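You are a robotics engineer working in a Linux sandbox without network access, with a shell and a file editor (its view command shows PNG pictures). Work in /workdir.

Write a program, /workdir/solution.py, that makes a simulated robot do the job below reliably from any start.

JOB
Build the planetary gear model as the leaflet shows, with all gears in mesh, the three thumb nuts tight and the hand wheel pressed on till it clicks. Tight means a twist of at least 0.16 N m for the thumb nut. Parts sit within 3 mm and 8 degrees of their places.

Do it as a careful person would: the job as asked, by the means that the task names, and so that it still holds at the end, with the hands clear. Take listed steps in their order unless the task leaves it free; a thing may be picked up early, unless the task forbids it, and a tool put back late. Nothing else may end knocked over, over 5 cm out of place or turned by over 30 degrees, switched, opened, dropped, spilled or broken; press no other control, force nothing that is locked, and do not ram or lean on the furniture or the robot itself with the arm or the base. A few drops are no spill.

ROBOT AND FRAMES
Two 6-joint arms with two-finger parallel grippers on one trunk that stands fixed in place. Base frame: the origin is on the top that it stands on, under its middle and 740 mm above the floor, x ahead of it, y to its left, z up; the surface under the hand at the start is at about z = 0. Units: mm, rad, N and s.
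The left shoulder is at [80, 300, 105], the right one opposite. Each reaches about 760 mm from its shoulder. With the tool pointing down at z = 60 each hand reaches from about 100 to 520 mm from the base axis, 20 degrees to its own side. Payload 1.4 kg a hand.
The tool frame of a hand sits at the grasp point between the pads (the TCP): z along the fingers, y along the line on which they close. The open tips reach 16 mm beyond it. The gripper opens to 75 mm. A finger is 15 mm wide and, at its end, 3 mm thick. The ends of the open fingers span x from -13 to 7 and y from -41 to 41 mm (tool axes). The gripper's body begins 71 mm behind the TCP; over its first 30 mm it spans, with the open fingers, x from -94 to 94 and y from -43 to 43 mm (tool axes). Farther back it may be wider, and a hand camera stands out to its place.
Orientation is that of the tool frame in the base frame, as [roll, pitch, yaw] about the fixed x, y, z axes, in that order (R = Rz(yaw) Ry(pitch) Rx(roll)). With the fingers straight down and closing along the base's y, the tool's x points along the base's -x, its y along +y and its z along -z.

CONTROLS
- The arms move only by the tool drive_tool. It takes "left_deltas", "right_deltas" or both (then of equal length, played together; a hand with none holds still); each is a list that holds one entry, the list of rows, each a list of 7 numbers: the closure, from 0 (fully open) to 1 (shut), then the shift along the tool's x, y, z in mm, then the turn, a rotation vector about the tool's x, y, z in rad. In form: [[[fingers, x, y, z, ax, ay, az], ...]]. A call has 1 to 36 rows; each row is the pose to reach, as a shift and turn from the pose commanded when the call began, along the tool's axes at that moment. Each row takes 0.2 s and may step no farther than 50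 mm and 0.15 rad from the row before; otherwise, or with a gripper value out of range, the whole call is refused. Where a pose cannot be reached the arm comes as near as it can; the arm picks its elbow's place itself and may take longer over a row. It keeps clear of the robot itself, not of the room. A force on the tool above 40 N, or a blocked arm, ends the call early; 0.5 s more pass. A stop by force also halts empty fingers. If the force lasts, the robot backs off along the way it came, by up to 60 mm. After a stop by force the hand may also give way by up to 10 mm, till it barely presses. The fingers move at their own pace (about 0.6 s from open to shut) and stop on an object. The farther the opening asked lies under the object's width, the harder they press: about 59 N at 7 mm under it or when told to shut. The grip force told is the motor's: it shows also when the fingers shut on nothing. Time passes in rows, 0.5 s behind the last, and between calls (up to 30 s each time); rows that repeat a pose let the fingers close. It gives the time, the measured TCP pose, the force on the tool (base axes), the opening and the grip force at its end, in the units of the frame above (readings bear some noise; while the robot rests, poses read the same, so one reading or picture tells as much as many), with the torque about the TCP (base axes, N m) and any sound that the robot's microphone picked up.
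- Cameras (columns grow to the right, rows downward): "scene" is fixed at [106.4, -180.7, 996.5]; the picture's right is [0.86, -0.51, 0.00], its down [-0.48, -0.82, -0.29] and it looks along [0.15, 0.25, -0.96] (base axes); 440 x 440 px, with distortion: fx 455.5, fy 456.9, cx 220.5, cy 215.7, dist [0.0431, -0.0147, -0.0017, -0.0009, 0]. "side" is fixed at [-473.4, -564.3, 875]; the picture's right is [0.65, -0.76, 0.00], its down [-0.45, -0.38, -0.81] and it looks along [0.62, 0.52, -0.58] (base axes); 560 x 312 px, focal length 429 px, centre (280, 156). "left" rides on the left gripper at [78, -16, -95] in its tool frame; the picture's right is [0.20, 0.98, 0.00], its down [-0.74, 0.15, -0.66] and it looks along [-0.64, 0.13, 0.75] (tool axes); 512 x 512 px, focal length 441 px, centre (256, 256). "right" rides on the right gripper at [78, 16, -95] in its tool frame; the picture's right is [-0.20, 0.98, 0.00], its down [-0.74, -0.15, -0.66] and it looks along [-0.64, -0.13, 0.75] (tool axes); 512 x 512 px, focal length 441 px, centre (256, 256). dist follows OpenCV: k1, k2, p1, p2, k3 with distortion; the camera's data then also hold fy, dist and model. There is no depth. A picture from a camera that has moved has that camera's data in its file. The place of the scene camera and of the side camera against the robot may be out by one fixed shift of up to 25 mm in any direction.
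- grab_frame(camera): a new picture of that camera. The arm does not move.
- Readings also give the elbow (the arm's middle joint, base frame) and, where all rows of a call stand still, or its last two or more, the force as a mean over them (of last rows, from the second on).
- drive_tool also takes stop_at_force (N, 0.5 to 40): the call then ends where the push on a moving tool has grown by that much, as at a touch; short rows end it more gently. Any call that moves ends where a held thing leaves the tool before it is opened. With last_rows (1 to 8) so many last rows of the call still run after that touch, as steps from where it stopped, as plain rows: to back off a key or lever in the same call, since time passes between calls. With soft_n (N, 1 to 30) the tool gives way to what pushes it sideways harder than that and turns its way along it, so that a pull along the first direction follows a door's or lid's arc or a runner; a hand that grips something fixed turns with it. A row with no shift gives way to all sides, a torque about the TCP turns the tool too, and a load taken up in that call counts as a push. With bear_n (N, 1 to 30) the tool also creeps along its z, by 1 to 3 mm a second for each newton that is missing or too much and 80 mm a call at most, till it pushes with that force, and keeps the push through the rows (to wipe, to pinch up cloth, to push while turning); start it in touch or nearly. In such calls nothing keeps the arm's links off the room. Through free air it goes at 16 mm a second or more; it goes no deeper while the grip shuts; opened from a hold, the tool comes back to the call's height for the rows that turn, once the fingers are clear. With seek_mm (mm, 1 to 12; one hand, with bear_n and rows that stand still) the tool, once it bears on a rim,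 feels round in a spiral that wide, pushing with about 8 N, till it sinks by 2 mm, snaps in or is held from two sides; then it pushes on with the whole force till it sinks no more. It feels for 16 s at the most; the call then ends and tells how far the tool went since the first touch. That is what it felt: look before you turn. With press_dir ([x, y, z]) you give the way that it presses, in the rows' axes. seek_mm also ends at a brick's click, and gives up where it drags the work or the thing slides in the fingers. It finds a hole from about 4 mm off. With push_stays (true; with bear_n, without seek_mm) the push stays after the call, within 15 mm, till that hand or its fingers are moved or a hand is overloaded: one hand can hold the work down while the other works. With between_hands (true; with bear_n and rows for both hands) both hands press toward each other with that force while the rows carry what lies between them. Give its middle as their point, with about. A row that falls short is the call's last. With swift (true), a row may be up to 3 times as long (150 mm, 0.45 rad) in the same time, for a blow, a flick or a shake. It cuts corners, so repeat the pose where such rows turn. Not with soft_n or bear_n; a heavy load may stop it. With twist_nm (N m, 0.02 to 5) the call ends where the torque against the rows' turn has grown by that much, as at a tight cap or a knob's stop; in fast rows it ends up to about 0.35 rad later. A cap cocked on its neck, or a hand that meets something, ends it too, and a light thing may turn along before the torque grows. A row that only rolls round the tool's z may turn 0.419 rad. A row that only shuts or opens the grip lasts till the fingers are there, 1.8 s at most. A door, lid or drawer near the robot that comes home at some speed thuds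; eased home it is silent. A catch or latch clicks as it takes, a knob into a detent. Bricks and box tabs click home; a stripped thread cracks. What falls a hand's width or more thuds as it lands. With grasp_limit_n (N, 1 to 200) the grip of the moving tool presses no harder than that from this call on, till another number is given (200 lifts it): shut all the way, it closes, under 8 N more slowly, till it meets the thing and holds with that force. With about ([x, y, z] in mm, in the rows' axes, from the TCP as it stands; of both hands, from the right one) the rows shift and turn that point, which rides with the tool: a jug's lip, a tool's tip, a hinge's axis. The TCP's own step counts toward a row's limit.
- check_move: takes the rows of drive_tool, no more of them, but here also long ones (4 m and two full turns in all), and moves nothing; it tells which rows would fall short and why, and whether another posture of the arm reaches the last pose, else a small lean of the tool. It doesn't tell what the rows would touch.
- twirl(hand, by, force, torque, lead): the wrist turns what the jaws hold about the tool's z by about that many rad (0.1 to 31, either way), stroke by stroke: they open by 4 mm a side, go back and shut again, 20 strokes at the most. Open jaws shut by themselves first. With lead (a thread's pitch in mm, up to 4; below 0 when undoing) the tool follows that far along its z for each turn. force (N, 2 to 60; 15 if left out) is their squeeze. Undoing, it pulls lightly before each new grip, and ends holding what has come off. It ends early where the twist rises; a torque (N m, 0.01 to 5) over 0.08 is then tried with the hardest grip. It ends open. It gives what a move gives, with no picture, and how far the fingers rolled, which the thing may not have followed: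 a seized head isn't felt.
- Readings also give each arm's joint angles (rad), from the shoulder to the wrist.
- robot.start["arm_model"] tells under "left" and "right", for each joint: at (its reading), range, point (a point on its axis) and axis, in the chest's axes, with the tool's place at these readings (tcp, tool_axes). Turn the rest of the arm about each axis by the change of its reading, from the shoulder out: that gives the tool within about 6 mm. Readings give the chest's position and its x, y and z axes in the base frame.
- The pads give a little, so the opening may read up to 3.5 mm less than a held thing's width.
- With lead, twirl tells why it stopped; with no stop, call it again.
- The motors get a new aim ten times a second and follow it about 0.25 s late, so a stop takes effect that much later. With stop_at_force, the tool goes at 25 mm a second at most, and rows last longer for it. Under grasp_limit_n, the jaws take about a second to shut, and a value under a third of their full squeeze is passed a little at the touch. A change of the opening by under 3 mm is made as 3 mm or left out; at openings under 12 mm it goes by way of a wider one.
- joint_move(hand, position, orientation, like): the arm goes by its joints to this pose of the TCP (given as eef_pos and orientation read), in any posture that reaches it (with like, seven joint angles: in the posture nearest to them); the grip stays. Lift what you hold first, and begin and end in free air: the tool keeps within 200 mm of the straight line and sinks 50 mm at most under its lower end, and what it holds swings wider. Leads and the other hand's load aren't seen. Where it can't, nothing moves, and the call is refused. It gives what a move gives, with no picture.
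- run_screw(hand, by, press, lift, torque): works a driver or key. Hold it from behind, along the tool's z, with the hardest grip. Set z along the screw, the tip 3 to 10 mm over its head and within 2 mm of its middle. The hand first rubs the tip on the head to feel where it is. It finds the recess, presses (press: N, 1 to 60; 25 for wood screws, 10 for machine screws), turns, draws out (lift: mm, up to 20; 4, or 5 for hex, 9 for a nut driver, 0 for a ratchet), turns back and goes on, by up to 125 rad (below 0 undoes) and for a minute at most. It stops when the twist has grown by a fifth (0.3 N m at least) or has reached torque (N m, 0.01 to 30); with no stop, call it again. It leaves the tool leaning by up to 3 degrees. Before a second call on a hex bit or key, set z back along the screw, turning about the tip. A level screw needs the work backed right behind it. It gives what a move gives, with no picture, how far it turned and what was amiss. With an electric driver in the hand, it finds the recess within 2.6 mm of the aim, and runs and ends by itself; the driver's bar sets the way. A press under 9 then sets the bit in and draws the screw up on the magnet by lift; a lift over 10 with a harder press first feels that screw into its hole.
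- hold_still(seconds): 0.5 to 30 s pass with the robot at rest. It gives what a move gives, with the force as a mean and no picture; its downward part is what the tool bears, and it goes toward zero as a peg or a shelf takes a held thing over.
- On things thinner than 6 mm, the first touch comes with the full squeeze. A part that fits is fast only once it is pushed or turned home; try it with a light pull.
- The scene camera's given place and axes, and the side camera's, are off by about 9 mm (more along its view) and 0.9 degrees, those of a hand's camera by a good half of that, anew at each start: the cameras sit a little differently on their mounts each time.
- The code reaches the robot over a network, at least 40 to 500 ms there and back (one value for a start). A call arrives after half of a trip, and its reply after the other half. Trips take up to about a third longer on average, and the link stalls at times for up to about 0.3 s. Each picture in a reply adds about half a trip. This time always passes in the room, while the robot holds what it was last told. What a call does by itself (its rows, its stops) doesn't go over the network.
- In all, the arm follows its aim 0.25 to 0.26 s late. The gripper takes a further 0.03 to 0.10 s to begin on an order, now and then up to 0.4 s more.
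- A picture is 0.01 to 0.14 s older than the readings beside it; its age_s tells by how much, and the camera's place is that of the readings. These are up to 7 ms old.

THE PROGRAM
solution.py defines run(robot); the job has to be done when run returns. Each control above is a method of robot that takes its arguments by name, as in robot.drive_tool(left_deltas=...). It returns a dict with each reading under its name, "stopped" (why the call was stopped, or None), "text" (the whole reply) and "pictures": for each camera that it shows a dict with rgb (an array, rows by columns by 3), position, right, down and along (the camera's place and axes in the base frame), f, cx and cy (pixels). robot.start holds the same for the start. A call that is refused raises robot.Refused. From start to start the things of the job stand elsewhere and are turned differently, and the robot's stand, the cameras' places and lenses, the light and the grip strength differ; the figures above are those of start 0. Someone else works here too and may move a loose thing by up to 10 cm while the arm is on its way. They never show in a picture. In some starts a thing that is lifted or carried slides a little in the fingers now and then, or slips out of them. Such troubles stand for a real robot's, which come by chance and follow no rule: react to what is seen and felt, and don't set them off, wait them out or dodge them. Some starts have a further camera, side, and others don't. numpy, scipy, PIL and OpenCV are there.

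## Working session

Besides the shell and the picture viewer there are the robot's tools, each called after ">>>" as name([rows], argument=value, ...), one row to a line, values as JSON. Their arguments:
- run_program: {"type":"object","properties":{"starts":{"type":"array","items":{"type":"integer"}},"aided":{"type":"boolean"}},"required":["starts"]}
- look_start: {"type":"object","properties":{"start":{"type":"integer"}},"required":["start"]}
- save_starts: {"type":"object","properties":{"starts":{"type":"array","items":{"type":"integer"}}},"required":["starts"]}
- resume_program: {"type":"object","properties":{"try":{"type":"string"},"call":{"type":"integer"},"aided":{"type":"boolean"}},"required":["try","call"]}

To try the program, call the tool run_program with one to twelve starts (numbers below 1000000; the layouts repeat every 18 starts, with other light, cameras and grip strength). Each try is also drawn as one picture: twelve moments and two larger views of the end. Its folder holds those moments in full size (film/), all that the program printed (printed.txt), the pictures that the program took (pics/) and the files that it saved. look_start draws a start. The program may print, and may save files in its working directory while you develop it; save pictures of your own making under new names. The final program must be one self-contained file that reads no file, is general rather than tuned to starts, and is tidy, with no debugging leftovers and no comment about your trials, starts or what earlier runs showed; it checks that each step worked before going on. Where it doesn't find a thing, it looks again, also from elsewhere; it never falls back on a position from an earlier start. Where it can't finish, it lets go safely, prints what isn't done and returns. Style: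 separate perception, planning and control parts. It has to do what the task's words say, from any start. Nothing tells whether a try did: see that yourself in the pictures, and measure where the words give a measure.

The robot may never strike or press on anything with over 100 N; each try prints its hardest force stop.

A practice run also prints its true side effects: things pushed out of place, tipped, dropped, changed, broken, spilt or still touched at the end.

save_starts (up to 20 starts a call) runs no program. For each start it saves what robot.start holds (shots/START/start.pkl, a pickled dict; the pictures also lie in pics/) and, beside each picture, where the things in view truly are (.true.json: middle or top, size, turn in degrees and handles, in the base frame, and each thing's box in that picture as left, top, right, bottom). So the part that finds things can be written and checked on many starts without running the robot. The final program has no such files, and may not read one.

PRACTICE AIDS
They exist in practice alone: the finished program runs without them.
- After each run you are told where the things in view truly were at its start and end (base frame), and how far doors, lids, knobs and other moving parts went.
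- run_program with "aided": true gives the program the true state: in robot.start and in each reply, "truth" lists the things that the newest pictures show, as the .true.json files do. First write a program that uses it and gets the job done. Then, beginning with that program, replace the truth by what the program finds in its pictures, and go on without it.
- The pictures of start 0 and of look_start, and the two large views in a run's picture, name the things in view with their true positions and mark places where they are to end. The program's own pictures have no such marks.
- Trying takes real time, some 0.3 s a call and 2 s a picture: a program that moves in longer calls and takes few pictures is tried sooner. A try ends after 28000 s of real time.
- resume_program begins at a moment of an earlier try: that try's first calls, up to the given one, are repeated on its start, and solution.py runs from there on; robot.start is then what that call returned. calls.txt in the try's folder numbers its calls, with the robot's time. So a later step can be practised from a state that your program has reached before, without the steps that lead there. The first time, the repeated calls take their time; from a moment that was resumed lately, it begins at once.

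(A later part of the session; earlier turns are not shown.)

```bash
cd /workdir && cat src/80*.py | head -c 29000
```

```text
# ======================================================================
# Control: taking parts and putting them on
# ======================================================================

class Fitter:
    PITCH = 1.25            # of the posts' thread
    TWIST = 0.23            # N m with which a nut is tightened, over what it takes to run it down

    def __init__(self, scene, scout, planner):
        self.scene, self.scout, self.planner = scene, scout, planner

    def close_on(self, plan, T):
        """Lowers the open fingers round a part at T and shuts them."""
        hand, shape, grasp = plan.hand, plan.shape, plan.grasp
        hand.move(T @ grasp, step=4)
        short = (inverse(T) @ hand.tool - grasp)[:3, 3] @ plan.approach(T)[0]
        if short > 4.5:
            raise Trouble(f"the fingers do not get down round the {shape.name}", T[:3, 3])
        if short > 0.8:
            hand.move(T @ grasp)
        miss = to_twist(inverse(hand.tool) @ T @ grasp)
        expected = from_twist(miss * (1, 0, 1, 0, 1, 0)) @ inverse(grasp)
        hand.grip(0)
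        if abs(hand.opening + 1.5 - plan.width) > 3:
            hand.grip(max(hand.opening + 6, plan.opening()))
            raise Trouble(f"the fingers have not closed on the {shape.name}", T[:3, 3])
        hand.load = Load(shape, expected, expected, hand.opening)

    def clear_off(self, hand, least=0.0):
        """Goes straight up, by at least this much, until the hand and its load are above the posts."""
        over_base = norm(hand.tool[:2, 3] - self.scene.base.position[:2]) < 110
        hand.rise(max(least, (Base.levels[0] + Base.post_top + 14 if over_base else 40) - hand.lowest(hand.tool)))

    def take(self, plan, thing):
        hand, shape, scene = plan.hand, thing.shape, self.scene
        self.scout.call(hand)
        way, length = plan.approach(thing.pose)
        high, low = (shift(z=z) @ thing.pose @ shift(*along * way) @ plan.grasp for z, along in ((25, 20), (0, length + 7)))
        hand.spread(self.planner.widest(plan, thing, (high, low)))
        hand.travel(high)
        thing = scene.renew(thing, (3, 3, 3, 0.05, 0.05, 0.1))
        try:
            for k in range(2):
                if thing not in self.scout.look(hand, shaded=thing).fits:
                    raise Trouble(f"the {shape.name} is not where it was seen", thing.position)
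                if k:
                    hand.grip(plan.opening())
                hand.settle(thing.pose @ shift(*(length + 7 - 3 * k) * way) @ plan.grasp, tries=2 * k, within=1.0)
            self.close_on(plan, thing.pose)
        except Trouble:
            scene.misses.append(thing.position)
            raise
        finally:
            scene.map.remove(thing)
        self.clear_off(hand, 40)

    def set_down(self, plan):
        hand, shape = plan.hand, plan.hand.load.shape
        hand.travel(shift(z=20) @ plan.goal @ inverse(hand.load.pose))
        self.scene.fit_held(self.scout.look(hand), hand.load)
        for z in (6, -1.5):
            hand.move(shift(z=z) @ plan.goal @ inverse(hand.load.pose), step=5)
        T = hand.tool @ hand.load.pose
        hand.let_go()
        self.clear_off(hand, 35)
        if tilt_of(T) < 0.15:
            self.scene.note_part(shape, pose(rz(yaw_of(T)), T[:3, 3] * (1, 1, 0)))
        else:
            hand.spread()
            self.scout.search(T[:3, 3])

    def sight(self, hand, seat):
        """Measures the base, the part in the hand and the gears it must mesh with. Gives the seat, turned to suit these."""
        view, shape = self.scout.watch(hand), hand.load.shape
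        self.scene.fit_held(view, hand.load)
        if shape in (PLANET, RING):
            seated = [on for _, on in self.scene.fit_gears(view, hand.carried(view))]
            if shape is RING and not all(seated):
                raise Trouble("a planet gear seems to be off its seat")
        return meshed(shape, seat, self.scene.model.mounted)

    def over(self, hand, seat, height):
        """The tool's pose that holds its part over a seat, this high above the slate."""
        return self.scene.base.pose @ shift(z=height - seat[2, 3]) @ seat @ inverse(hand.load.pose)

    def held(self, hand):
        """The pose of the part in a hand, in the base's frame."""
        return inverse(self.scene.base.pose) @ hand.tool @ hand.load.pose

    def align(self, hand, step, seat, aside):
        """Brings the part in the hand just over its pin, or a little aside of it, until a picture shows it there."""
        for k in range(5):
            within = step.within * (1 + k / 8)
            hand.settle(self.over(hand, aside @ seat, step.entry + 3), 0.8 * within)
            seat = self.sight(hand, seat)
            miss = to_twist(inverse(aside @ seat) @ self.held(hand))
            if norm(miss[:2]) < within and abs(miss[5]) * step.shape.radius * bool(step.shape.period) < 1.5 * within:
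                break
        return seat

    def push(self, hand, step):
        """Pushes the part in the hand down for as long as it goes. Gives the height at which it ends."""
        height, hand.clicked = self.held(hand)[2, 3], False
        for _ in range(5):
            before = height
            hand.press(step.force, 2 + max(0.0, height - step.rest) / min(14, 1.3 * step.force))
            if step.push_fit:
                hand.press(3, 1.6)
            height = self.held(hand)[2, 3]
            step.clicked |= hand.clicked
            if height < step.rest + 1.5 or height > before - 3 or not step.push_fit and height > step.entry - 8:
                break
        return height

    def leave(self, hand, step, seat, height):
        """Lets go of a part on its pin, and looks how it sits."""
        shape, scene = step.shape, self.scene
        step.placed, step.pinched = shift(z=max(0.0, height - seat[2, 3])) @ seat, hand.tool[:3, 1]
        hand.let_go()
        self.clear_off(hand, shape.height + shape.crank - GRIPS[shape][1] + 10)
        view = self.scout.watch(hand)
        found = scene.find_on_pin(view, shape, seat, step.entry)
        if found is not None:
            step.placed = found
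        elif shape is PLANET:
            step.placed = shift(z=3) @ seat
        scene.fit_gears(view, [(shape, scene.base.pose @ step.placed)])

    def mount(self, step, plan):
        hand, scene = plan.hand, self.scene
        seat = pose(rz(yaw_of(inverse(scene.base.pose) @ plan.goal)), step.at)
        hand.travel(self.over(hand, seat, max(65, step.entry + 12)))
        scene.renew(scene.base, (1, 1, 5, 0.05, 0.05, 0.01))
        seat = self.sight(hand, seat)
        hand.move(self.over(hand, seat, max(59, step.entry + 9)), self.over(hand, seat, step.entry + 9), step=8)
        drifts = [np.zeros(3)]      # how far the part has gone sideways in each push
        for attempt in range(4 if step.shape is RING else 7):
            aside = 0.6 * (attempt > 1) * ray(2.4 * attempt) - np.clip(np.mean(drifts, 0), -1.5, 1.5)
            seat = self.align(hand, step, seat, shift(*aside))
            start, height = self.held(hand), self.push(hand, step)
            if height < step.caught:
                return self.leave(hand, step, seat, height)
            drifts.append((self.held(hand) - start)[:3, 3] * (1, 1, 0))
            hand.move(*(self.over(hand, seat, step.entry + z) for z in (16, 16, 12, 9)), step=8)
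        raise Trouble(f"the {step.name} does not go on")

    def press_again(self, step):
        """Pushes a part that stands too high on its pin once more: a flat one with the fingertips, any other in the grip."""
        scene, shape, placed = self.scene, step.shape, step.placed
        plans = self.planner.regrips(step)
        if not plans:
            raise Trouble(f"no hand can get at the {step.name}")
        plan, hand = plans[0], plans[0].hand
        self.scout.call(hand)
        hand.spread(plan.opening())
        hand.travel(scene.base.pose @ shift(z=max(15, 62 - placed[2, 3])) @ placed @ plan.grasp)
        self.scout.watch(hand)
        if shape in FORKS:
            hand.settle(scene.base.pose @ shift(z=7) @ placed @ plan.grasp)
            hand.load = Load(shape, inverse(plan.grasp), inverse(plan.grasp), 0.0)
        else:
            hand.settle(scene.base.pose @ shift(z=shape.height - GRIPS[shape][1] + 4) @ placed @ plan.grasp, 1.0, 2)
            step.placed = None
            self.close_on(plan, scene.base.pose @ placed)
        self.leave(hand, step, pose(placed[:3, :3], step.at), self.push(hand, step))

    def nut_place(self, step):
        return apply(self.scene.base.pose, step.placed[:3, 3])

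    def look_at_nut(self, hand, step):
        self.scene.renew(self.scene.base, (1.5, 1.5, 1, 0.01, 0.01, 0.02))
        T, fit = self.scene.fit_mounted(self.scout.watch(hand), NUT, step.placed, lift=1.5)
        if fit.score > 0.35:
            step.placed[2, 3] = T[2, 3]

    def turn_nut(self, hand, step, angles, **options):
        """Turns the shut hand clockwise about the post through these angles. Gives how far it has turned."""
        axis, start = shift(*self.nut_place(step)), hand.tool
        hand.trace([axis @ pose(rz(-a), -a * self.PITCH / 2 / PI * UP) @ inverse(axis) @ start for a in angles], **options)
        return (0.1 - yaw_of(hand.tool @ inverse(start))) % (2 * PI) - 0.1

    def snug(self, hand, step, running, most):
        """Turns a nut on in small steps with the hardest grip, until the wrist bears the twist asked for."""
        hand.grip(0)
        turned, twists = 0.0, [0.0]
        while turned < most and len(twists) < 30 and min(twists[-2:]) < self.TWIST:
            turned += self.turn_nut(hand, step, [0.05] * 3)
            twists.append(hand.torque[2] - running)
        return turned, min(twists[-2:]) >= self.TWIST or np.median(twists[-7:]) > 0.8 * self.TWIST

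    def tighten(self, step):
        """Runs a nut down stroke by stroke, and tightens it."""
        hand, headings = self.planner.stroke(self.nut_place(step))
        if not hand:
            raise Trouble(f"no hand can turn the {step.name}")
        self.scout.call(hand)
        turns = headings[0] - headings
        turned, frictions, heights, stiff = turns[len(turns) // 2], [], [], False
        hand.spread(AT_NUT)
        hand.travel(on_nut(self.nut_place(step) + 20 * UP, headings[0] - turned))
        self.look_at_nut(hand, step)
        hand.move(on_nut(self.nut_place(step), headings[0] - turned), step=8)
        for stroke in range(int(110 / turns[-1])):
            back = np.linspace(turned, 0, int(abs(turned) / 0.36) + 2)
            if not hand.trace([on_nut(self.nut_place(step), headings[0] - a) for a in [*back, 0]], swift=True) and hand.stopped:
                raise Trouble(f"the {hand.side} hand was stopped: {hand.stopped}")
            if stroke % 3 == 0 or step.placed[2, 3] < step.at[2] + 0.5:
                self.look_at_nut(hand, step)
                heights.append(step.placed[2, 3])
            hand.settle(on_nut(self.nut_place(step), headings[0]), 1.4, 1)
            stalled = len(heights) > 1 and heights[-1] > heights[-2] - 0.08 * turns[-1]
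            down = step.placed[2, 3] < step.at[2] + 2.2
            tight = False
            if stiff or stalled and down:
                turned, tight = self.snug(hand, step, np.clip(np.median(frictions or [0.06]), 0.03, 0.15), min(1.0, turns[-1]))
                stiff, heights = False, heights[-1:]
            else:
                hand.grip(0, force=25)
                if abs(hand.opening + 1 - GRIPS[NUT][0]) > 3:
                    raise Trouble(f"the fingers have not closed on the {step.name}")
                pressing = dict(bear_n=5, press_dir=hand.way_down()) if stalled else {}
                turned = self.turn_nut(hand, step, turns[1:], twist_nm=0.12, **pressing)
                stiff = bool(hand.stopped)
                frictions += [hand.torque[2]] * (not stiff)
            step.placed[2, 3] = max(step.at[2], step.placed[2, 3] - turned * self.PITCH / 2 / PI)
            hand.grip(AT_NUT)
            if tight:
                self.clear_off(hand)
                if not down:
                    raise Trouble(f"the {step.name} jams on its thread")
                return
        raise Trouble(f"the {step.name} does not get tight")


# ======================================================================
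# Control: the job, step by step
# ======================================================================

class Job:
    PATIENCE = 8            # troubles that one step may have

    def __init__(self, robot):
        self.hands = [Hand(robot, side) for side in ("left", "right")]
        self.scene = Scene(hand.arm for hand in self.hands)
        for hand in self.hands:
            hand.room = self.scene.room
        self.steps, self.done = leaflet(), []
        self.scout = Scout(self.scene, self.hands, self.steps)
        self.planner = Planner(self.scene, self.hands)
        self.fitter = Fitter(self.scene, self.scout, self.planner)
        self.errors = (Trouble, robot.Refused, np.linalg.LinAlgError)

    def choose(self, step):
        """The plan for a step, and the part to take for it. One that has fallen on the base goes first."""
        def cost(plan, thing):
            return plan.cost + 3 * scene.missed(thing) - 20 * (norm(thing.position[:2] - scene.base.position[:2]) < Base.radius)

        scene = self.scene
        things = sorted((t for t in scene.parts if t.shape is step.shape), key=lambda t: scene.missed(t) - trust(t))
        seat = scene.base.pose @ meshed(step.shape, shift(*step.at), scene.model.mounted)
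        if not things:
            raise Trouble(f"no {step.shape.name} is to be seen")
        things = things[:self.scout.needed(step.shape)]
        for avoid, style in itertools.product((step.avoid, []), STYLES):
            plans = [(plan, thing) for thing in things for plan in self.planner.plan(step, seat, thing, avoid, *style)]
            if plans:
                return min(plans, key=lambda item: cost(*item))
        scene.misses.append(things[0].position)
        scene.discard(things[0])
        raise Trouble(f"no {step.shape.name} is within reach", things[0].position)

    def bring(self, step):
        """Puts a step's part on its pin, by way of the other hand if need be."""
        for _ in range(5):
            self.scene.map.fold()
            plan, thing = self.choose(step)
            step.avoid.append((plan.hand.side, thing.pose @ plan.grasp))
            self.fitter.take(plan, thing)
            if not plan.relay:
                self.fitter.mount(step, plan)
            else:
                self.fitter.set_down(plan)
            step.avoid.pop()
            if not plan.relay:
                return
        raise Trouble(f"the {step.name} cannot be brought to the base")

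    def advance(self, step):
        """Does what a step needs next."""
        if step.placed is None:
            return self.bring(step)
        excess = step.placed[2, 3] - step.rest
        silent = step.shape is WHEEL and not step.clicked
        if (excess > (2.2 if step.shape is NUT else 1.2) or silent) and step.presses < 2 + step.push_fit:
            step.presses += 1
            return self.fitter.press_again(step)
        if excess > 2.5 and step.shape is not NUT:
            if not step.push_fit:
                self.scene.note_part(step.shape, self.scene.base.pose @ step.placed)
            step.placed, step.presses = None, 0
            raise Trouble(f"the {step.name} does not go down to its seat")
        if silent:
            print("The hand wheel is down on its shaft, but no click was heard.")
        if step.shape is NUT:
            self.fitter.tighten(step)
        self.scene.model.mounted.append((step.shape, pose(step.placed[:3, :3], step.at)))
        self.done.append(self.steps.pop(0))
        if step.shape is RING:
            self.check_planets()

    def check_planets(self):
        """Looks whether the ring has tipped a planet gear, and if so puts its step back on the list."""
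        votes = {k: [] for k, step in enumerate(self.done) if step.shape is PLANET}
        for view in itertools.islice(self.scout.base_views(self.scout.nearest(self.scene.base.position)), 3):
            for k, seated in self.scene.fit_gears(view):
                votes[k].append(seated)
            if all(seated and all(seated) for seated in votes.values()):
                return
        for k in sorted((k for k, seated in votes.items() if 2 * sum(seated) < len(seated)), reverse=True):
            step = self.done.pop(k)
            step.placed, step.presses = shift(z=3) @ self.scene.model.mounted.pop(k)[1], 0
            step.pinched = self.scene.base.pose[:3, :3] @ ray(bearing_of(step.at) + PI / 2)
            step.troubles += 1
            self.steps.insert(0, step)

    def get_clear(self, step):
        """Brings the hands up from their work. A part that is caught on its pin is left there."""
        for hand in self.hands:
            hand.feel()
            if hand.load:
                T = self.fitter.held(hand)
                if norm(T[:2, 3] - step.at[:2]) < 4 and T[2, 3] < step.caught:
                    step.placed = pose(rz(yaw_of(T)), (*step.at[:2], max(T[2, 3], step.at[2])))
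                    hand.let_go()
            elif hand.closure == 1 and hand.opening > 5:
                hand.let_go()
            self.fitter.clear_off(hand)

    def recover(self, step, place):
        """After a trouble: frees the hands, and finds out anew where the base and the parts are."""
        self.get_clear(step)
        hand = next((hand for hand in self.hands if hand.load), None)
        if hand:
            next(self.scout.base_views(hand))
            self.fitter.set_down(self.planner.put_aside(hand))
        for hand in self.hands:
            hand.spread()
        if place is None or norm(place - self.scene.base.position) < 150:
            self.check_pin(step)
        if step.shape is RING:
            self.check_planets()
        self.scout.search(place)
        if self.held_up(step) and step.shape.radius < 15:
            self.scout.comb(step.shape)
        if self.held_up(step):
            self.scout.search(place, (0.8, -0.8))

    def held_up(self, step):
        """Whether a step has no part that is worth a try."""
        return step.placed is None and not any(t.shape is step.shape and self.scene.missed(t) < 2 for t in self.scene.parts)

    def check_pin(self, step):
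        """Looks whether a step's part is on its pin."""
        found, sure = [], step.placed is not None
        for view in itertools.islice(self.scout.base_views(self.scout.nearest(self.scene.base.position)), 3):
            if not sure and step.shape not in self.scout.lacking():
                return
            found.append(self.scene.find_on_pin(view, step.shape, shift(*step.at), step.entry))
        found = [T for T in found if T is not None]
        if len(found) > 1:
            step.placed = sorted(found, key=lambda T: T[2, 3])[len(found) // 2]

    def survey(self):
        for _ in range(3):
            try:
                return self.scout.survey()
            except self.errors as error:
                print(f"looking round: {error}")
        raise Trouble("the table cannot be surveyed")

    def build(self):
        trouble = None
        while self.steps:
            step = self.steps[0]
            try:
                if trouble:
                    self.recover(step, getattr(trouble, "place", None))
                    trouble = None
                else:
                    self.advance(step)
            except self.errors as error:
                print(f"{step.name}: {error}")
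                trouble, step.troubles = error, step.troubles + 1
            if step.troubles > self.PATIENCE:
                raise Trouble(f"the {step.name} has gone wrong too often")

    def stand_back(self):
        """Puts down what the hands hold, and takes them clear of the work."""
        if self.steps and self.scene.base:
            with contextlib.suppress(*self.errors):
                self.get_clear(self.steps[0])
        for hand in self.hands:
            with contextlib.suppress(*self.errors):
                if hand.load:
                    self.fitter.set_down(self.planner.put_aside(hand))
            with contextlib.suppress(*self.errors):
                hand.park()


def run(robot):
    job = Job(robot)
    try:
        job.survey()
        job.build()
    except job.errors as error:
        print(f"Stopped: {error}.")
    job.stand_back()
    print("Not done: " + ", ".join(step.name for step in job.steps) + "." if job.steps else "The gear model is built.")
```

```bash
cd /workdir && cat src/50*.py
```

```text
# ======================================================================
# Planning: the leaflet's steps, and how to take and carry each part
# ======================================================================

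@dataclass(eq=False)
class Step:
    shape: Shape
    at: np.ndarray          # the part's seat, in the base's frame
    entry: float            # the height of its underside when it first meets its pin
    caught: float           # a height below which it has gone onto its pin
    name: str
    placed: np.ndarray = None       # the part's pose in the base's frame, once it is on its pin
    pinched: np.ndarray = field(default_factory=lambda: np.zeros(3))    # the line along which it was last held there
    clicked: bool = False
    presses: int = 0
    troubles: int = 0
    avoid: list = field(default_factory=list)       # grasps that have gone wrong

    @property
    def push_fit(self):
        return self.shape in (BEARING, WHEEL)

    @property
    def force(self):
        return 30.0 if self.push_fit else 4.0 if self.shape in (RING, NUT) else 7.0

    @property
    def within(self):
        """How well the part has to be centred for it to go on."""
        return 0.45 if self.shape in (PLANET, RING, BRIDGE) else 0.7

    @property
    def rest(self):
        """The height to which a push brings the part."""
        return 46.9 if self.shape is NUT else self.at[2]


def leaflet():
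    centre = [(np.zeros(3), "")]
    posts = [(p, f" on post {k + 1}") for k, p in enumerate(Base.posts)]
    steps = []
    for shape, places, z, entry, caught in (
            (SPACER, [(np.zeros(3), " on the centre pin")], 0, 28, 20), (SPACER, posts, 0, 51, 43), (BEARING, posts, 8, 51, 38),
            (SUN, centre, 8, 28, 20), (PLANET, posts, 8, 20, 11.5), (RING, centre, 0, 20, 8), (SLEEVE, posts, 15, 51, 43),
            (BRIDGE, centre, 33, 51, 40), (NUT, posts, 39, 51, 48.4), (WHEEL, centre, 44, 54, 50)):
        steps += [Step(shape, p + z * UP, entry, caught, shape.name + where) for p, where in places]
    return steps


def meshed(shape, seat, mounted):
    """A seat, turned as little as it takes for a gear's teeth to fall between those of its neighbours."""
    if shape not in (PLANET, RING):
        return seat
    turns = [PI / 12 - yaw_of(T) if s is SUN else yaw_of(T) for s, T in mounted if s is (SUN if shape is PLANET else PLANET)]
    planet = np.angle(np.exp(12j * np.array(turns)).sum()) / 12
    wanted = planet if shape is PLANET else planet / 3 + PI / 36
    return seat @ pose(rz(wrap(wanted - yaw_of(seat), shape.period)))


# For each part: the width between the pads, and how high above its underside the fingertips end.
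GRIPS = {SPACER: (18.0, 1.5), BEARING: (22.0, -1.5), SUN: (15.8, 22.0), PLANET: (40.0, 2.0), RING: (14.5, 7.0),
         SLEEVE: (13.0, 8.0), BRIDGE: (67.0, -1.5), NUT: (24.0, 4.9), WHEEL: (44.0, 12.5)}
FORKS = {PLANET: 22.0, BEARING: 12.5}       # flat parts, which may get cocked, and the opening with which they are pressed level
CLEAR = 92.0                # a height above everything on the table
WIDEST, SPARE = 75.0, 10.0   # the fingers' widest opening, and how much wider than a part they open for it
AT_NUT = 33.0               # the opening with which the fingers move round a nut
OFFSETS = (0.0, -3.5, 3.0)  # how far from the middle of the pads a round part may be taken

# Balls (x, y, z, radius) that cover the right gripper's body, and a finger, with y counted from its pad.
BODY_BALLS = np.array([(84, 18, -106, 16), (58, 0, -115, 20), (32, 0, -123, 22), (-46, 0, -109, 45), (-43, 0, -165, 39)]
                      + [(x, y, -89, 18) for x in (-76, -44, -12) for y in (-25, 0, 25)])
FINGER_BALLS = np.array([(7 + s * (back - 7), y, TIP - up, 0)
                         for up, back, thick in ((0, -7, 3), (8, -13, 4.3), (16, -19, 5.6), (28, -30, 7.6), (40, -41, 12.5), (53, -53, 18))
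                         for s in (0, 0.33, 0.67, 1) for y in (0, thick + s * (3 - thick))]
                        + [(-7, 11.5, -66, 16), (-25, 10, -66, 15), (-44, 9.5, -70, 15), (-60, 3, -60, 14), (-79, 0.5, -67, 22)])


def hand_balls(opening, side):
    fingers = [np.c_[on_finger(FINGER_BALLS[:, :3], s, opening), FINGER_BALLS[:, 3]] for s in (1, -1)]
    return np.vstack([*fingers, BODY_BALLS * (1, 1 if side == "right" else -1, 1, 1)])


class Bulk:
    """The room that an arm takes up at these joint angles, with a hand that is covered by these balls."""

    def __init__(self, linkage, u, hand):
        T, axes, (self.foot, self.shoulder, self.elbow, knuckle, wrist, _) = linkage.chain(u)
        self.end = np.r_[moved(T, hand), [(*knuckle, 50), (*wrist + 67 * axes[4] + (knuckle - wrist) / 6, 40)]]
        self.balls = np.r_[self.end, [(*self.elbow, 55), (*(self.elbow + knuckle) / 2, 40)]]

    def own_gap(self):
        """How far the wrist and the hand keep from the arm's foot and upper link, and from the robot's mast."""
        points, ground = self.end[:, :3], self.foot * (1, 1, 0)
        gaps = [beyond(*(np.abs(points - ground) - (36, 113, 64)).T), to_segment(points, ground, ground + 60 * UP) - 47,
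                norm(points - (self.foot + self.shoulder) / 2, axis=1) - 58, to_segment(points, self.shoulder, self.elbow) - 36,
                to_segment(points, (0, 0, 0), (0, 0, 65)) - 47, to_segment(points, (-4, 0, 98), (-201, 0, 500)) - 26]
        return (np.min(gaps, 0) - self.end[:, 3]).min()


def grasp_at(point, tips, heading, lean):
    """The pose of a tool whose pads close on the upright line through a point, with their tips at this height."""
    return pose(tool_axes(heading, lean), point + (tips + 4 + 5 * abs(np.sin(lean))) * UP) @ shift(0.5, 0, 4 - TIP)


def plain_grasps(shape, lean):
    """Poses of the tool, in the part's frame, in which it can hold the part; each with the width between the pads."""
    width, tips = GRIPS[shape]
    if shape is RING:
        places = [(58.75 * ray(a), a + s * PI / 2) for a in np.arange(0.5, 36, 2) * PI / 18 for s in (1, -1)]
    elif shape is BRIDGE:
        places = [((47 - width / 2) * ray(a), a + s * PI / 2) for a in np.arange(3) * shape.period for s in (1, -1)]
    elif shape is PLANET:
        places = [(-1.5 * ray(a), a) for a in np.arange(0.5, 12) * PI / 6]
    else:
        places = [(np.zeros(3), a) for a in np.arange(24) * PI / 12]
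    return [(grasp_at(point, tips, heading, lean), width) for point, heading in places]


def tooth_grasps(shape, lean):
    """Grasps off the middle of a gear, by the tips of two teeth, that will do to get it out of a tight place."""
    tip = Planet.tooth[1]
    return [(grasp_at((tip * np.sin(a) + 4) * ray(heading), 2.0, heading, lean), 2 * tip * np.cos(a) + 1)
            for a in (PI / 6, PI / 4) for heading in a + np.arange(12) * PI / 6 if shape in (SUN, PLANET)]


def fork_grasps(shape, lean):
    """Poses in which the tips of the open fingers bear on a part's top, one on each side of its pin."""
    tips = shift(-5.5 * np.sign(lean), 0, 1 - TIP)
    return [(pose(tool_axes(heading, lean), shape.height * UP) @ tips, FORKS[shape] - SPARE) for heading in np.arange(24) * PI / 12]


# The kinds of grasp and the leans of the fingers, in the order in which they are tried.
STYLES = ((plain_grasps, (0.0, 0.2, 0.4, -0.2, -0.4, 0.6)), (plain_grasps, (0.1, -0.1, 0.3, -0.3, 0.5, -0.5)),
          (tooth_grasps, (0.0, -0.2, 0.2, -0.4)))


def on_nut(place, heading):
    """The pose of a tool that turns a nut. It leans, so that the wrist stays nearly over the post."""
    return pose(tool_axes(heading, 0.17), place + (GRIPS[NUT][1] + 4) * UP) @ shift(0.5, 0, 4 - TIP)


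def slant(tool):
    """The angle between a tool's fingers and straight down."""
    return tilt_of(tool @ pose(POINTING_DOWN))


def cheapest(plans):
    """Those of these plans that can be carried out, the best first."""
    return sorted((plan for plan in plans if plan.cost < np.inf), key=lambda plan: plan.cost)


def tried(hand, tool, avoid):
    return any(side == hand.side and norm(to_twist(inverse(T) @ tool)[3:]) < 0.4 for side, T in avoid)


@dataclass
class Plan:
    hand: "Hand"
    shape: Shape
    grasp: np.ndarray       # the tool in the part's frame
    width: float            # of the part between the pads
    cost: float = 0.0
    goal: np.ndarray = None     # the part in the world, where it is to go
    relay: bool = False     # whether the goal is only a place on the table

    def opening(self, spare=SPARE):
        return min(WIDEST, self.width + spare)

    def approach(self, T):
        """The way by which the open fingers come to the part at T, in its frame: its direction and its length."""
        if slant(self.grasp) < 0.65:
            return UP, self.shape.height - GRIPS[self.shape][1]
        return T[2, :3], self.shape.radius + 4


class Planner:
    def __init__(self, scene, hands):
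        self.scene, self.hands = scene, hands
        self.heights, self.tubes = None, []

    def refresh(self, but=None):
        """Takes note of where things stand now."""
        scene = self.scene
        self.heights = scene.floor.heights()
        self.tubes = []
        for shape, T in scene.bodies(but):
            lean = np.sin(tilt_of(T))
            for x, y, inner, outer, z0, z1 in shape.tubes():
                outer += (z1 - z0) * lean / 2 + (2.5 if shape in (PLANET, SUN) else 0)
                middle = apply(T, (x, y, (z0 + z1) / 2))
                self.tubes.append((*middle[:2], inner, outer, 0, middle[2] + (z1 - z0) / 2 + outer * lean + shape.crank))

    def floor(self, points):
        on_base = (np.abs(apply(inverse(self.scene.base.pose), points)[:, :2]) < Base.radius + 1).all(1)
        return np.where(on_base, Base.levels[0], self.scene.floor.at(self.heights, points))

    def clearance(self, hand, tool, opening):
        """How near a hand comes to other things when it goes straight down to this pose."""
        balls = moved(tool, hand_balls(opening, hand.side))
        heights = balls[:, 2] - balls[:, 3] - self.floor(balls[:, :3])
        if heights[apply(inverse(tool), balls[:, :3])[:, 2] < TIP - 1].min() < 1:
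            return 0.0
        return min((to_tubes(balls, self.tubes) - balls[:, 3]).min(), heights[balls[:, 3] > 0].min() - 2)

    def headroom(self, tool, opening, level):
        """How far the fingertips stay above the table, the boards and the slate."""
        tips = [on_finger([(x, y, TIP) for x in (-7, 7) for y in (0, 3)], side, opening + 3) for side in (1, -1)]
        points = apply(tool, np.vstack(tips))
        floor = self.floor(points)
        return (points[:, 2] - (np.maximum(floor, 6) if level in (None, 6) else floor)).min()

    def strain(self, hand, tool, lifts, opening):
        """A cost of having the tool at this pose and at these heights above it; infinite if it cannot."""
        readings = [hand.arm.readings(shift(z=lift) @ tool) for lift in lifts]
        margin = min(map(hand.linkage.margin, readings))
        if margin < 0.03 or tool[1, 3] * hand.inward > 135:
            return np.inf
        gap = min(hand.gap(u, opening) for u in readings)
        return np.inf if gap < 3 else 0.08 / margin + 0.15 * readings[-1][5] ** 2 + 12 / gap

    def crowding(self, hand, tool, opening):
        gap = self.clearance(hand, tool, opening)
        return np.inf if gap < 0.5 else 4 / gap

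    def widest(self, plan, thing, tools):
        """The widest opening with which a hand can look at a part from these poses."""
        self.refresh(but=thing)
        for opening in np.arange(WIDEST, plan.opening(), -10):
            if all(self.strain(plan.hand, T, (0,), opening + 8) + self.crowding(plan.hand, T, opening + 8) < np.inf for T in tools):
                return opening
        return plan.opening()

    def rated(self, plan, T, lifts, spare=SPARE, bound=np.inf):
        """The cost of a plan with that of holding its part at T added; infinite if it would pass the bound."""
        tool, opening = T @ plan.grasp, plan.opening(spare)
        cost = plan.cost + self.strain(plan.hand, tool, lifts, opening)
        return cost + self.crowding(plan.hand, tool, opening) if cost < bound else np.inf

    def picks(self, hand, thing, lean, avoid, grasps=plain_grasps):
        """Plans for a hand to take a part, the best first."""
        shape, plans = thing.shape, []
        by_round_side = grasps is plain_grasps and (shape is SUN or not shape.period)
        for offset, (grasp, width) in itertools.product(OFFSETS if by_round_side else (0.0,), grasps(shape, lean)):
            if offset and cheapest(plans)[3:]:
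                break
            tool = thing.pose @ grasp @ shift(offset)
            raised = max(0.0, 1.2 - self.headroom(tool, min(WIDEST, width + SPARE), thing.level))
            if raised < 6 and slant(tool) < 0.7 and not tried(hand, tool, avoid):
                cost = 0.5 * (raised + abs(offset)) + 3 * abs(lean) + 2 * slant(tool) ** 2
                plan = Plan(hand, shape, shift(z=raised) @ grasp @ shift(offset), width, cost)
                plans.append(replace(plan, cost=self.rated(plan, thing.pose, (0, 45))))
        return cheapest(plans)

    def put(self, plan, seat, lift):
        """Completes a plan with the best turn of its part on a seat."""
        best, period = replace(plan, cost=np.inf), plan.shape.period
        for turn in np.arange(0, 2 * PI - 0.01, max(period, PI / 18) if period else PI / 12):
            goal = seat @ pose(rz(turn))
            tool = goal @ plan.grasp
            if abs(wrap(bearing_of(-tool[:3, 0]) - bearing_of(tool[:3, 3] - plan.hand.linkage.foot))) < 2.2:
                cost = self.rated(plan, goal, (0, lift), 7, best.cost)
                best = replace(plan, cost=cost, goal=goal) if cost < best.cost else best
        return best

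    def transfers(self, thing, seat, lift, avoid, grasps, leans):
        """Plans for one hand or the other to bring a part to a seat, the best first."""
        plans = []
        for hand, lean in itertools.product(self.hands, leans):
            for plan in self.picks(hand, thing, lean, avoid, grasps)[:4 if thing.shape in (RING, BRIDGE) else 1]:
                if not plans or plan.cost < plans[0].cost:
                    plans = cheapest([*plans, self.put(plan, seat, lift)])
        return plans

    def side_picks(self, hand, thing, avoid):
        """Plans to take a part that lies on its side or its top across its widest place, leaning toward the end that belongs up."""
        shape, plans = thing.shape, []
        body = PLANET if shape is SUN else shape
        middle, width = apply(thing.pose, body.middle), GRIPS[body][0]
        flat = np.sin(tilt_of(thing.pose)) < 0.14
        ways = yaw_of(thing.pose) + np.arange(0.5, 12) * PI / 6 if flat else bearing_of(thing.pose[:3, 2]) + np.array([0, PI])
        for way, lean, offset in itertools.product(ways, (0.75, 0.68, 0.6, 0.4, 0.25, 0.1, -0.1, -0.25, -0.4, -0.52, -0.6), OFFSETS):
            tool = pose(tool_axes(way, lean), middle) @ shift(0.5 + offset, 0, 4 - TIP)
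            raised = max(0.0, 1.0 - self.headroom(tool, width + SPARE, 0))
            grasp = inverse(thing.pose) @ shift(z=raised) @ tool
            if raised < 4 and not tried(hand, tool, avoid):
                plan = Plan(hand, shape, grasp, width, 0.5 * (raised + abs(offset)) + 8 * shape.askew(slant(grasp)), relay=True)
                plans.append(replace(plan, cost=self.rated(plan, thing.pose, (0, 45))))
        return cheapest(plans)

    def stand(self, plan):
        """Completes a plan with the best way to put its part on the table, as nearly upright as the grasp allows."""
        shape, place = plan.shape, self.spare_place(plan.shape, plan.hand)
        best = replace(plan, cost=np.inf, goal=place)
        for heading, lean in itertools.product(np.arange(24) * PI / 12, (0, 0.2, 0.4, 0.6, 0.7, 0.78, -0.2, -0.4, -0.52, -0.6)):
            T = shape.centred(tool_axes(heading, lean) @ plan.grasp[:3, :3].T, place[:3, 3])
            T = shift(z=-min(shape.lowest(T), self.headroom(T @ plan.grasp, plan.opening(8), 0) - 2.5)) @ T
            cost = self.rated(replace(plan, cost=plan.cost + 10 * shape.askew(tilt_of(T))), T, (0, 30, 60), 8, best.cost)
            best = replace(plan, cost=cost, goal=T) if cost < best.cost else best
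        return best

    def spare_place(self, shape, hand=None):
        """A bare place on the table, between the arms or else in front of this hand."""
        floor = self.scene.floor
        ideal = np.array([200.0, 0.0]) if hand is None else hand.linkage.foot[:2] * (1, 0.6) + (170, 0)
        points = floor.points[::2, ::2].reshape(-1, 3)
        points = points[(np.abs(points[:, :2] - ideal - (15, 0)) < 112).all(1)]
        room = floor.at(floor.room(), points)
        for x, y, _, outer, *_ in self.tubes:
            room = np.minimum(room, np.hypot(points[:, 0] - x, points[:, 1] - y) - outer)
        room = np.minimum(room, np.abs(apply(inverse(self.scene.base.pose), points)[:, :2]).max(1) - Base.radius)
        merit = np.minimum(room - shape.radius, 40) - 0.1 * np.abs(points[:, :2] - ideal).sum(1)
        return shift(*points[merit.argmax(), :2])

    def plan(self, step, seat, thing, avoid, grasps, leans):
        """Plans to bring a part to its seat: at once, or else first to a place that both hands reach. The best comes first."""
        self.refresh(but=thing)
        lift = max(step.entry, Base.post_top) + 12 - step.at[2]
        plans = self.transfers(thing, seat, lift, avoid, grasps, leans[:4]) if grasps is plain_grasps else []
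        spare = self.spare_place(step.shape)
        if (not plans or plans[0].cost > 6) and norm(spare[:2, 3] - thing.position[:2]) > 70:
            plans += [replace(plan, cost=plan.cost + 4, relay=True) for plan in self.transfers(thing, spare, 30, avoid, grasps, leans)]
        if not plans and tilt_of(thing.pose) > 0.6 and thing.shape.radius < 30:
            plans = [self.stand(plan) for hand in self.hands for plan in self.side_picks(hand, thing, avoid)[:2]]
        return cheapest(plans)

    def put_aside(self, hand):
        """Where a hand can put down what it holds."""
        self.refresh()
        return self.stand(Plan(hand, hand.load.shape, inverse(hand.load.pose), hand.load.width, relay=True))

    def regrips(self, step):
        """Plans to push on a part that is on its pin, the best first: with the fingers across where they were before."""
        self.refresh()
        thing, grasps = Thing(step.shape, self.scene.base.pose @ step.placed), fork_grasps if step.shape in FORKS else plain_grasps
        plans = [plan for hand in self.hands for lean in (0.0, 0.2, 0.4) for plan in self.picks(hand, thing, lean, [], grasps)]
        return cheapest(replace(plan, cost=plan.cost + 8 * ((thing.pose @ plan.grasp)[:3, 1] @ step.pinched) ** 2) for plan in plans)

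    def stroke(self, place):
        """The hand that can turn a nut farthest at one go, and its headings from the first to the last."""
        strokes = []
        for hand in self.hands:
            headings = bearing_of(place - hand.linkage.foot) + np.arange(1.75, -1.8, -0.14)
            tools = [on_nut(place, heading) for heading in headings]
            margins = [hand.linkage.margin(hand.arm.readings(T)) if self.strain(hand, T, (0,), AT_NUT) < np.inf else 0 for T in tools]
            for _, run in itertools.groupby(zip(headings, margins), key=lambda item: item[1] > 0.08):
                run = np.array(list(run))
                run = run[max(0, len(run) - 22) // 2:][:22]
                strokes += [(np.minimum(run[:, 1], 0.2).sum(), hand, run[:, 0])] * int(run[0, 1] > 0.08 and len(run) > 3)
        return max(strokes, key=lambda stroke: stroke[0], default=(0, None, None))[1:]
```

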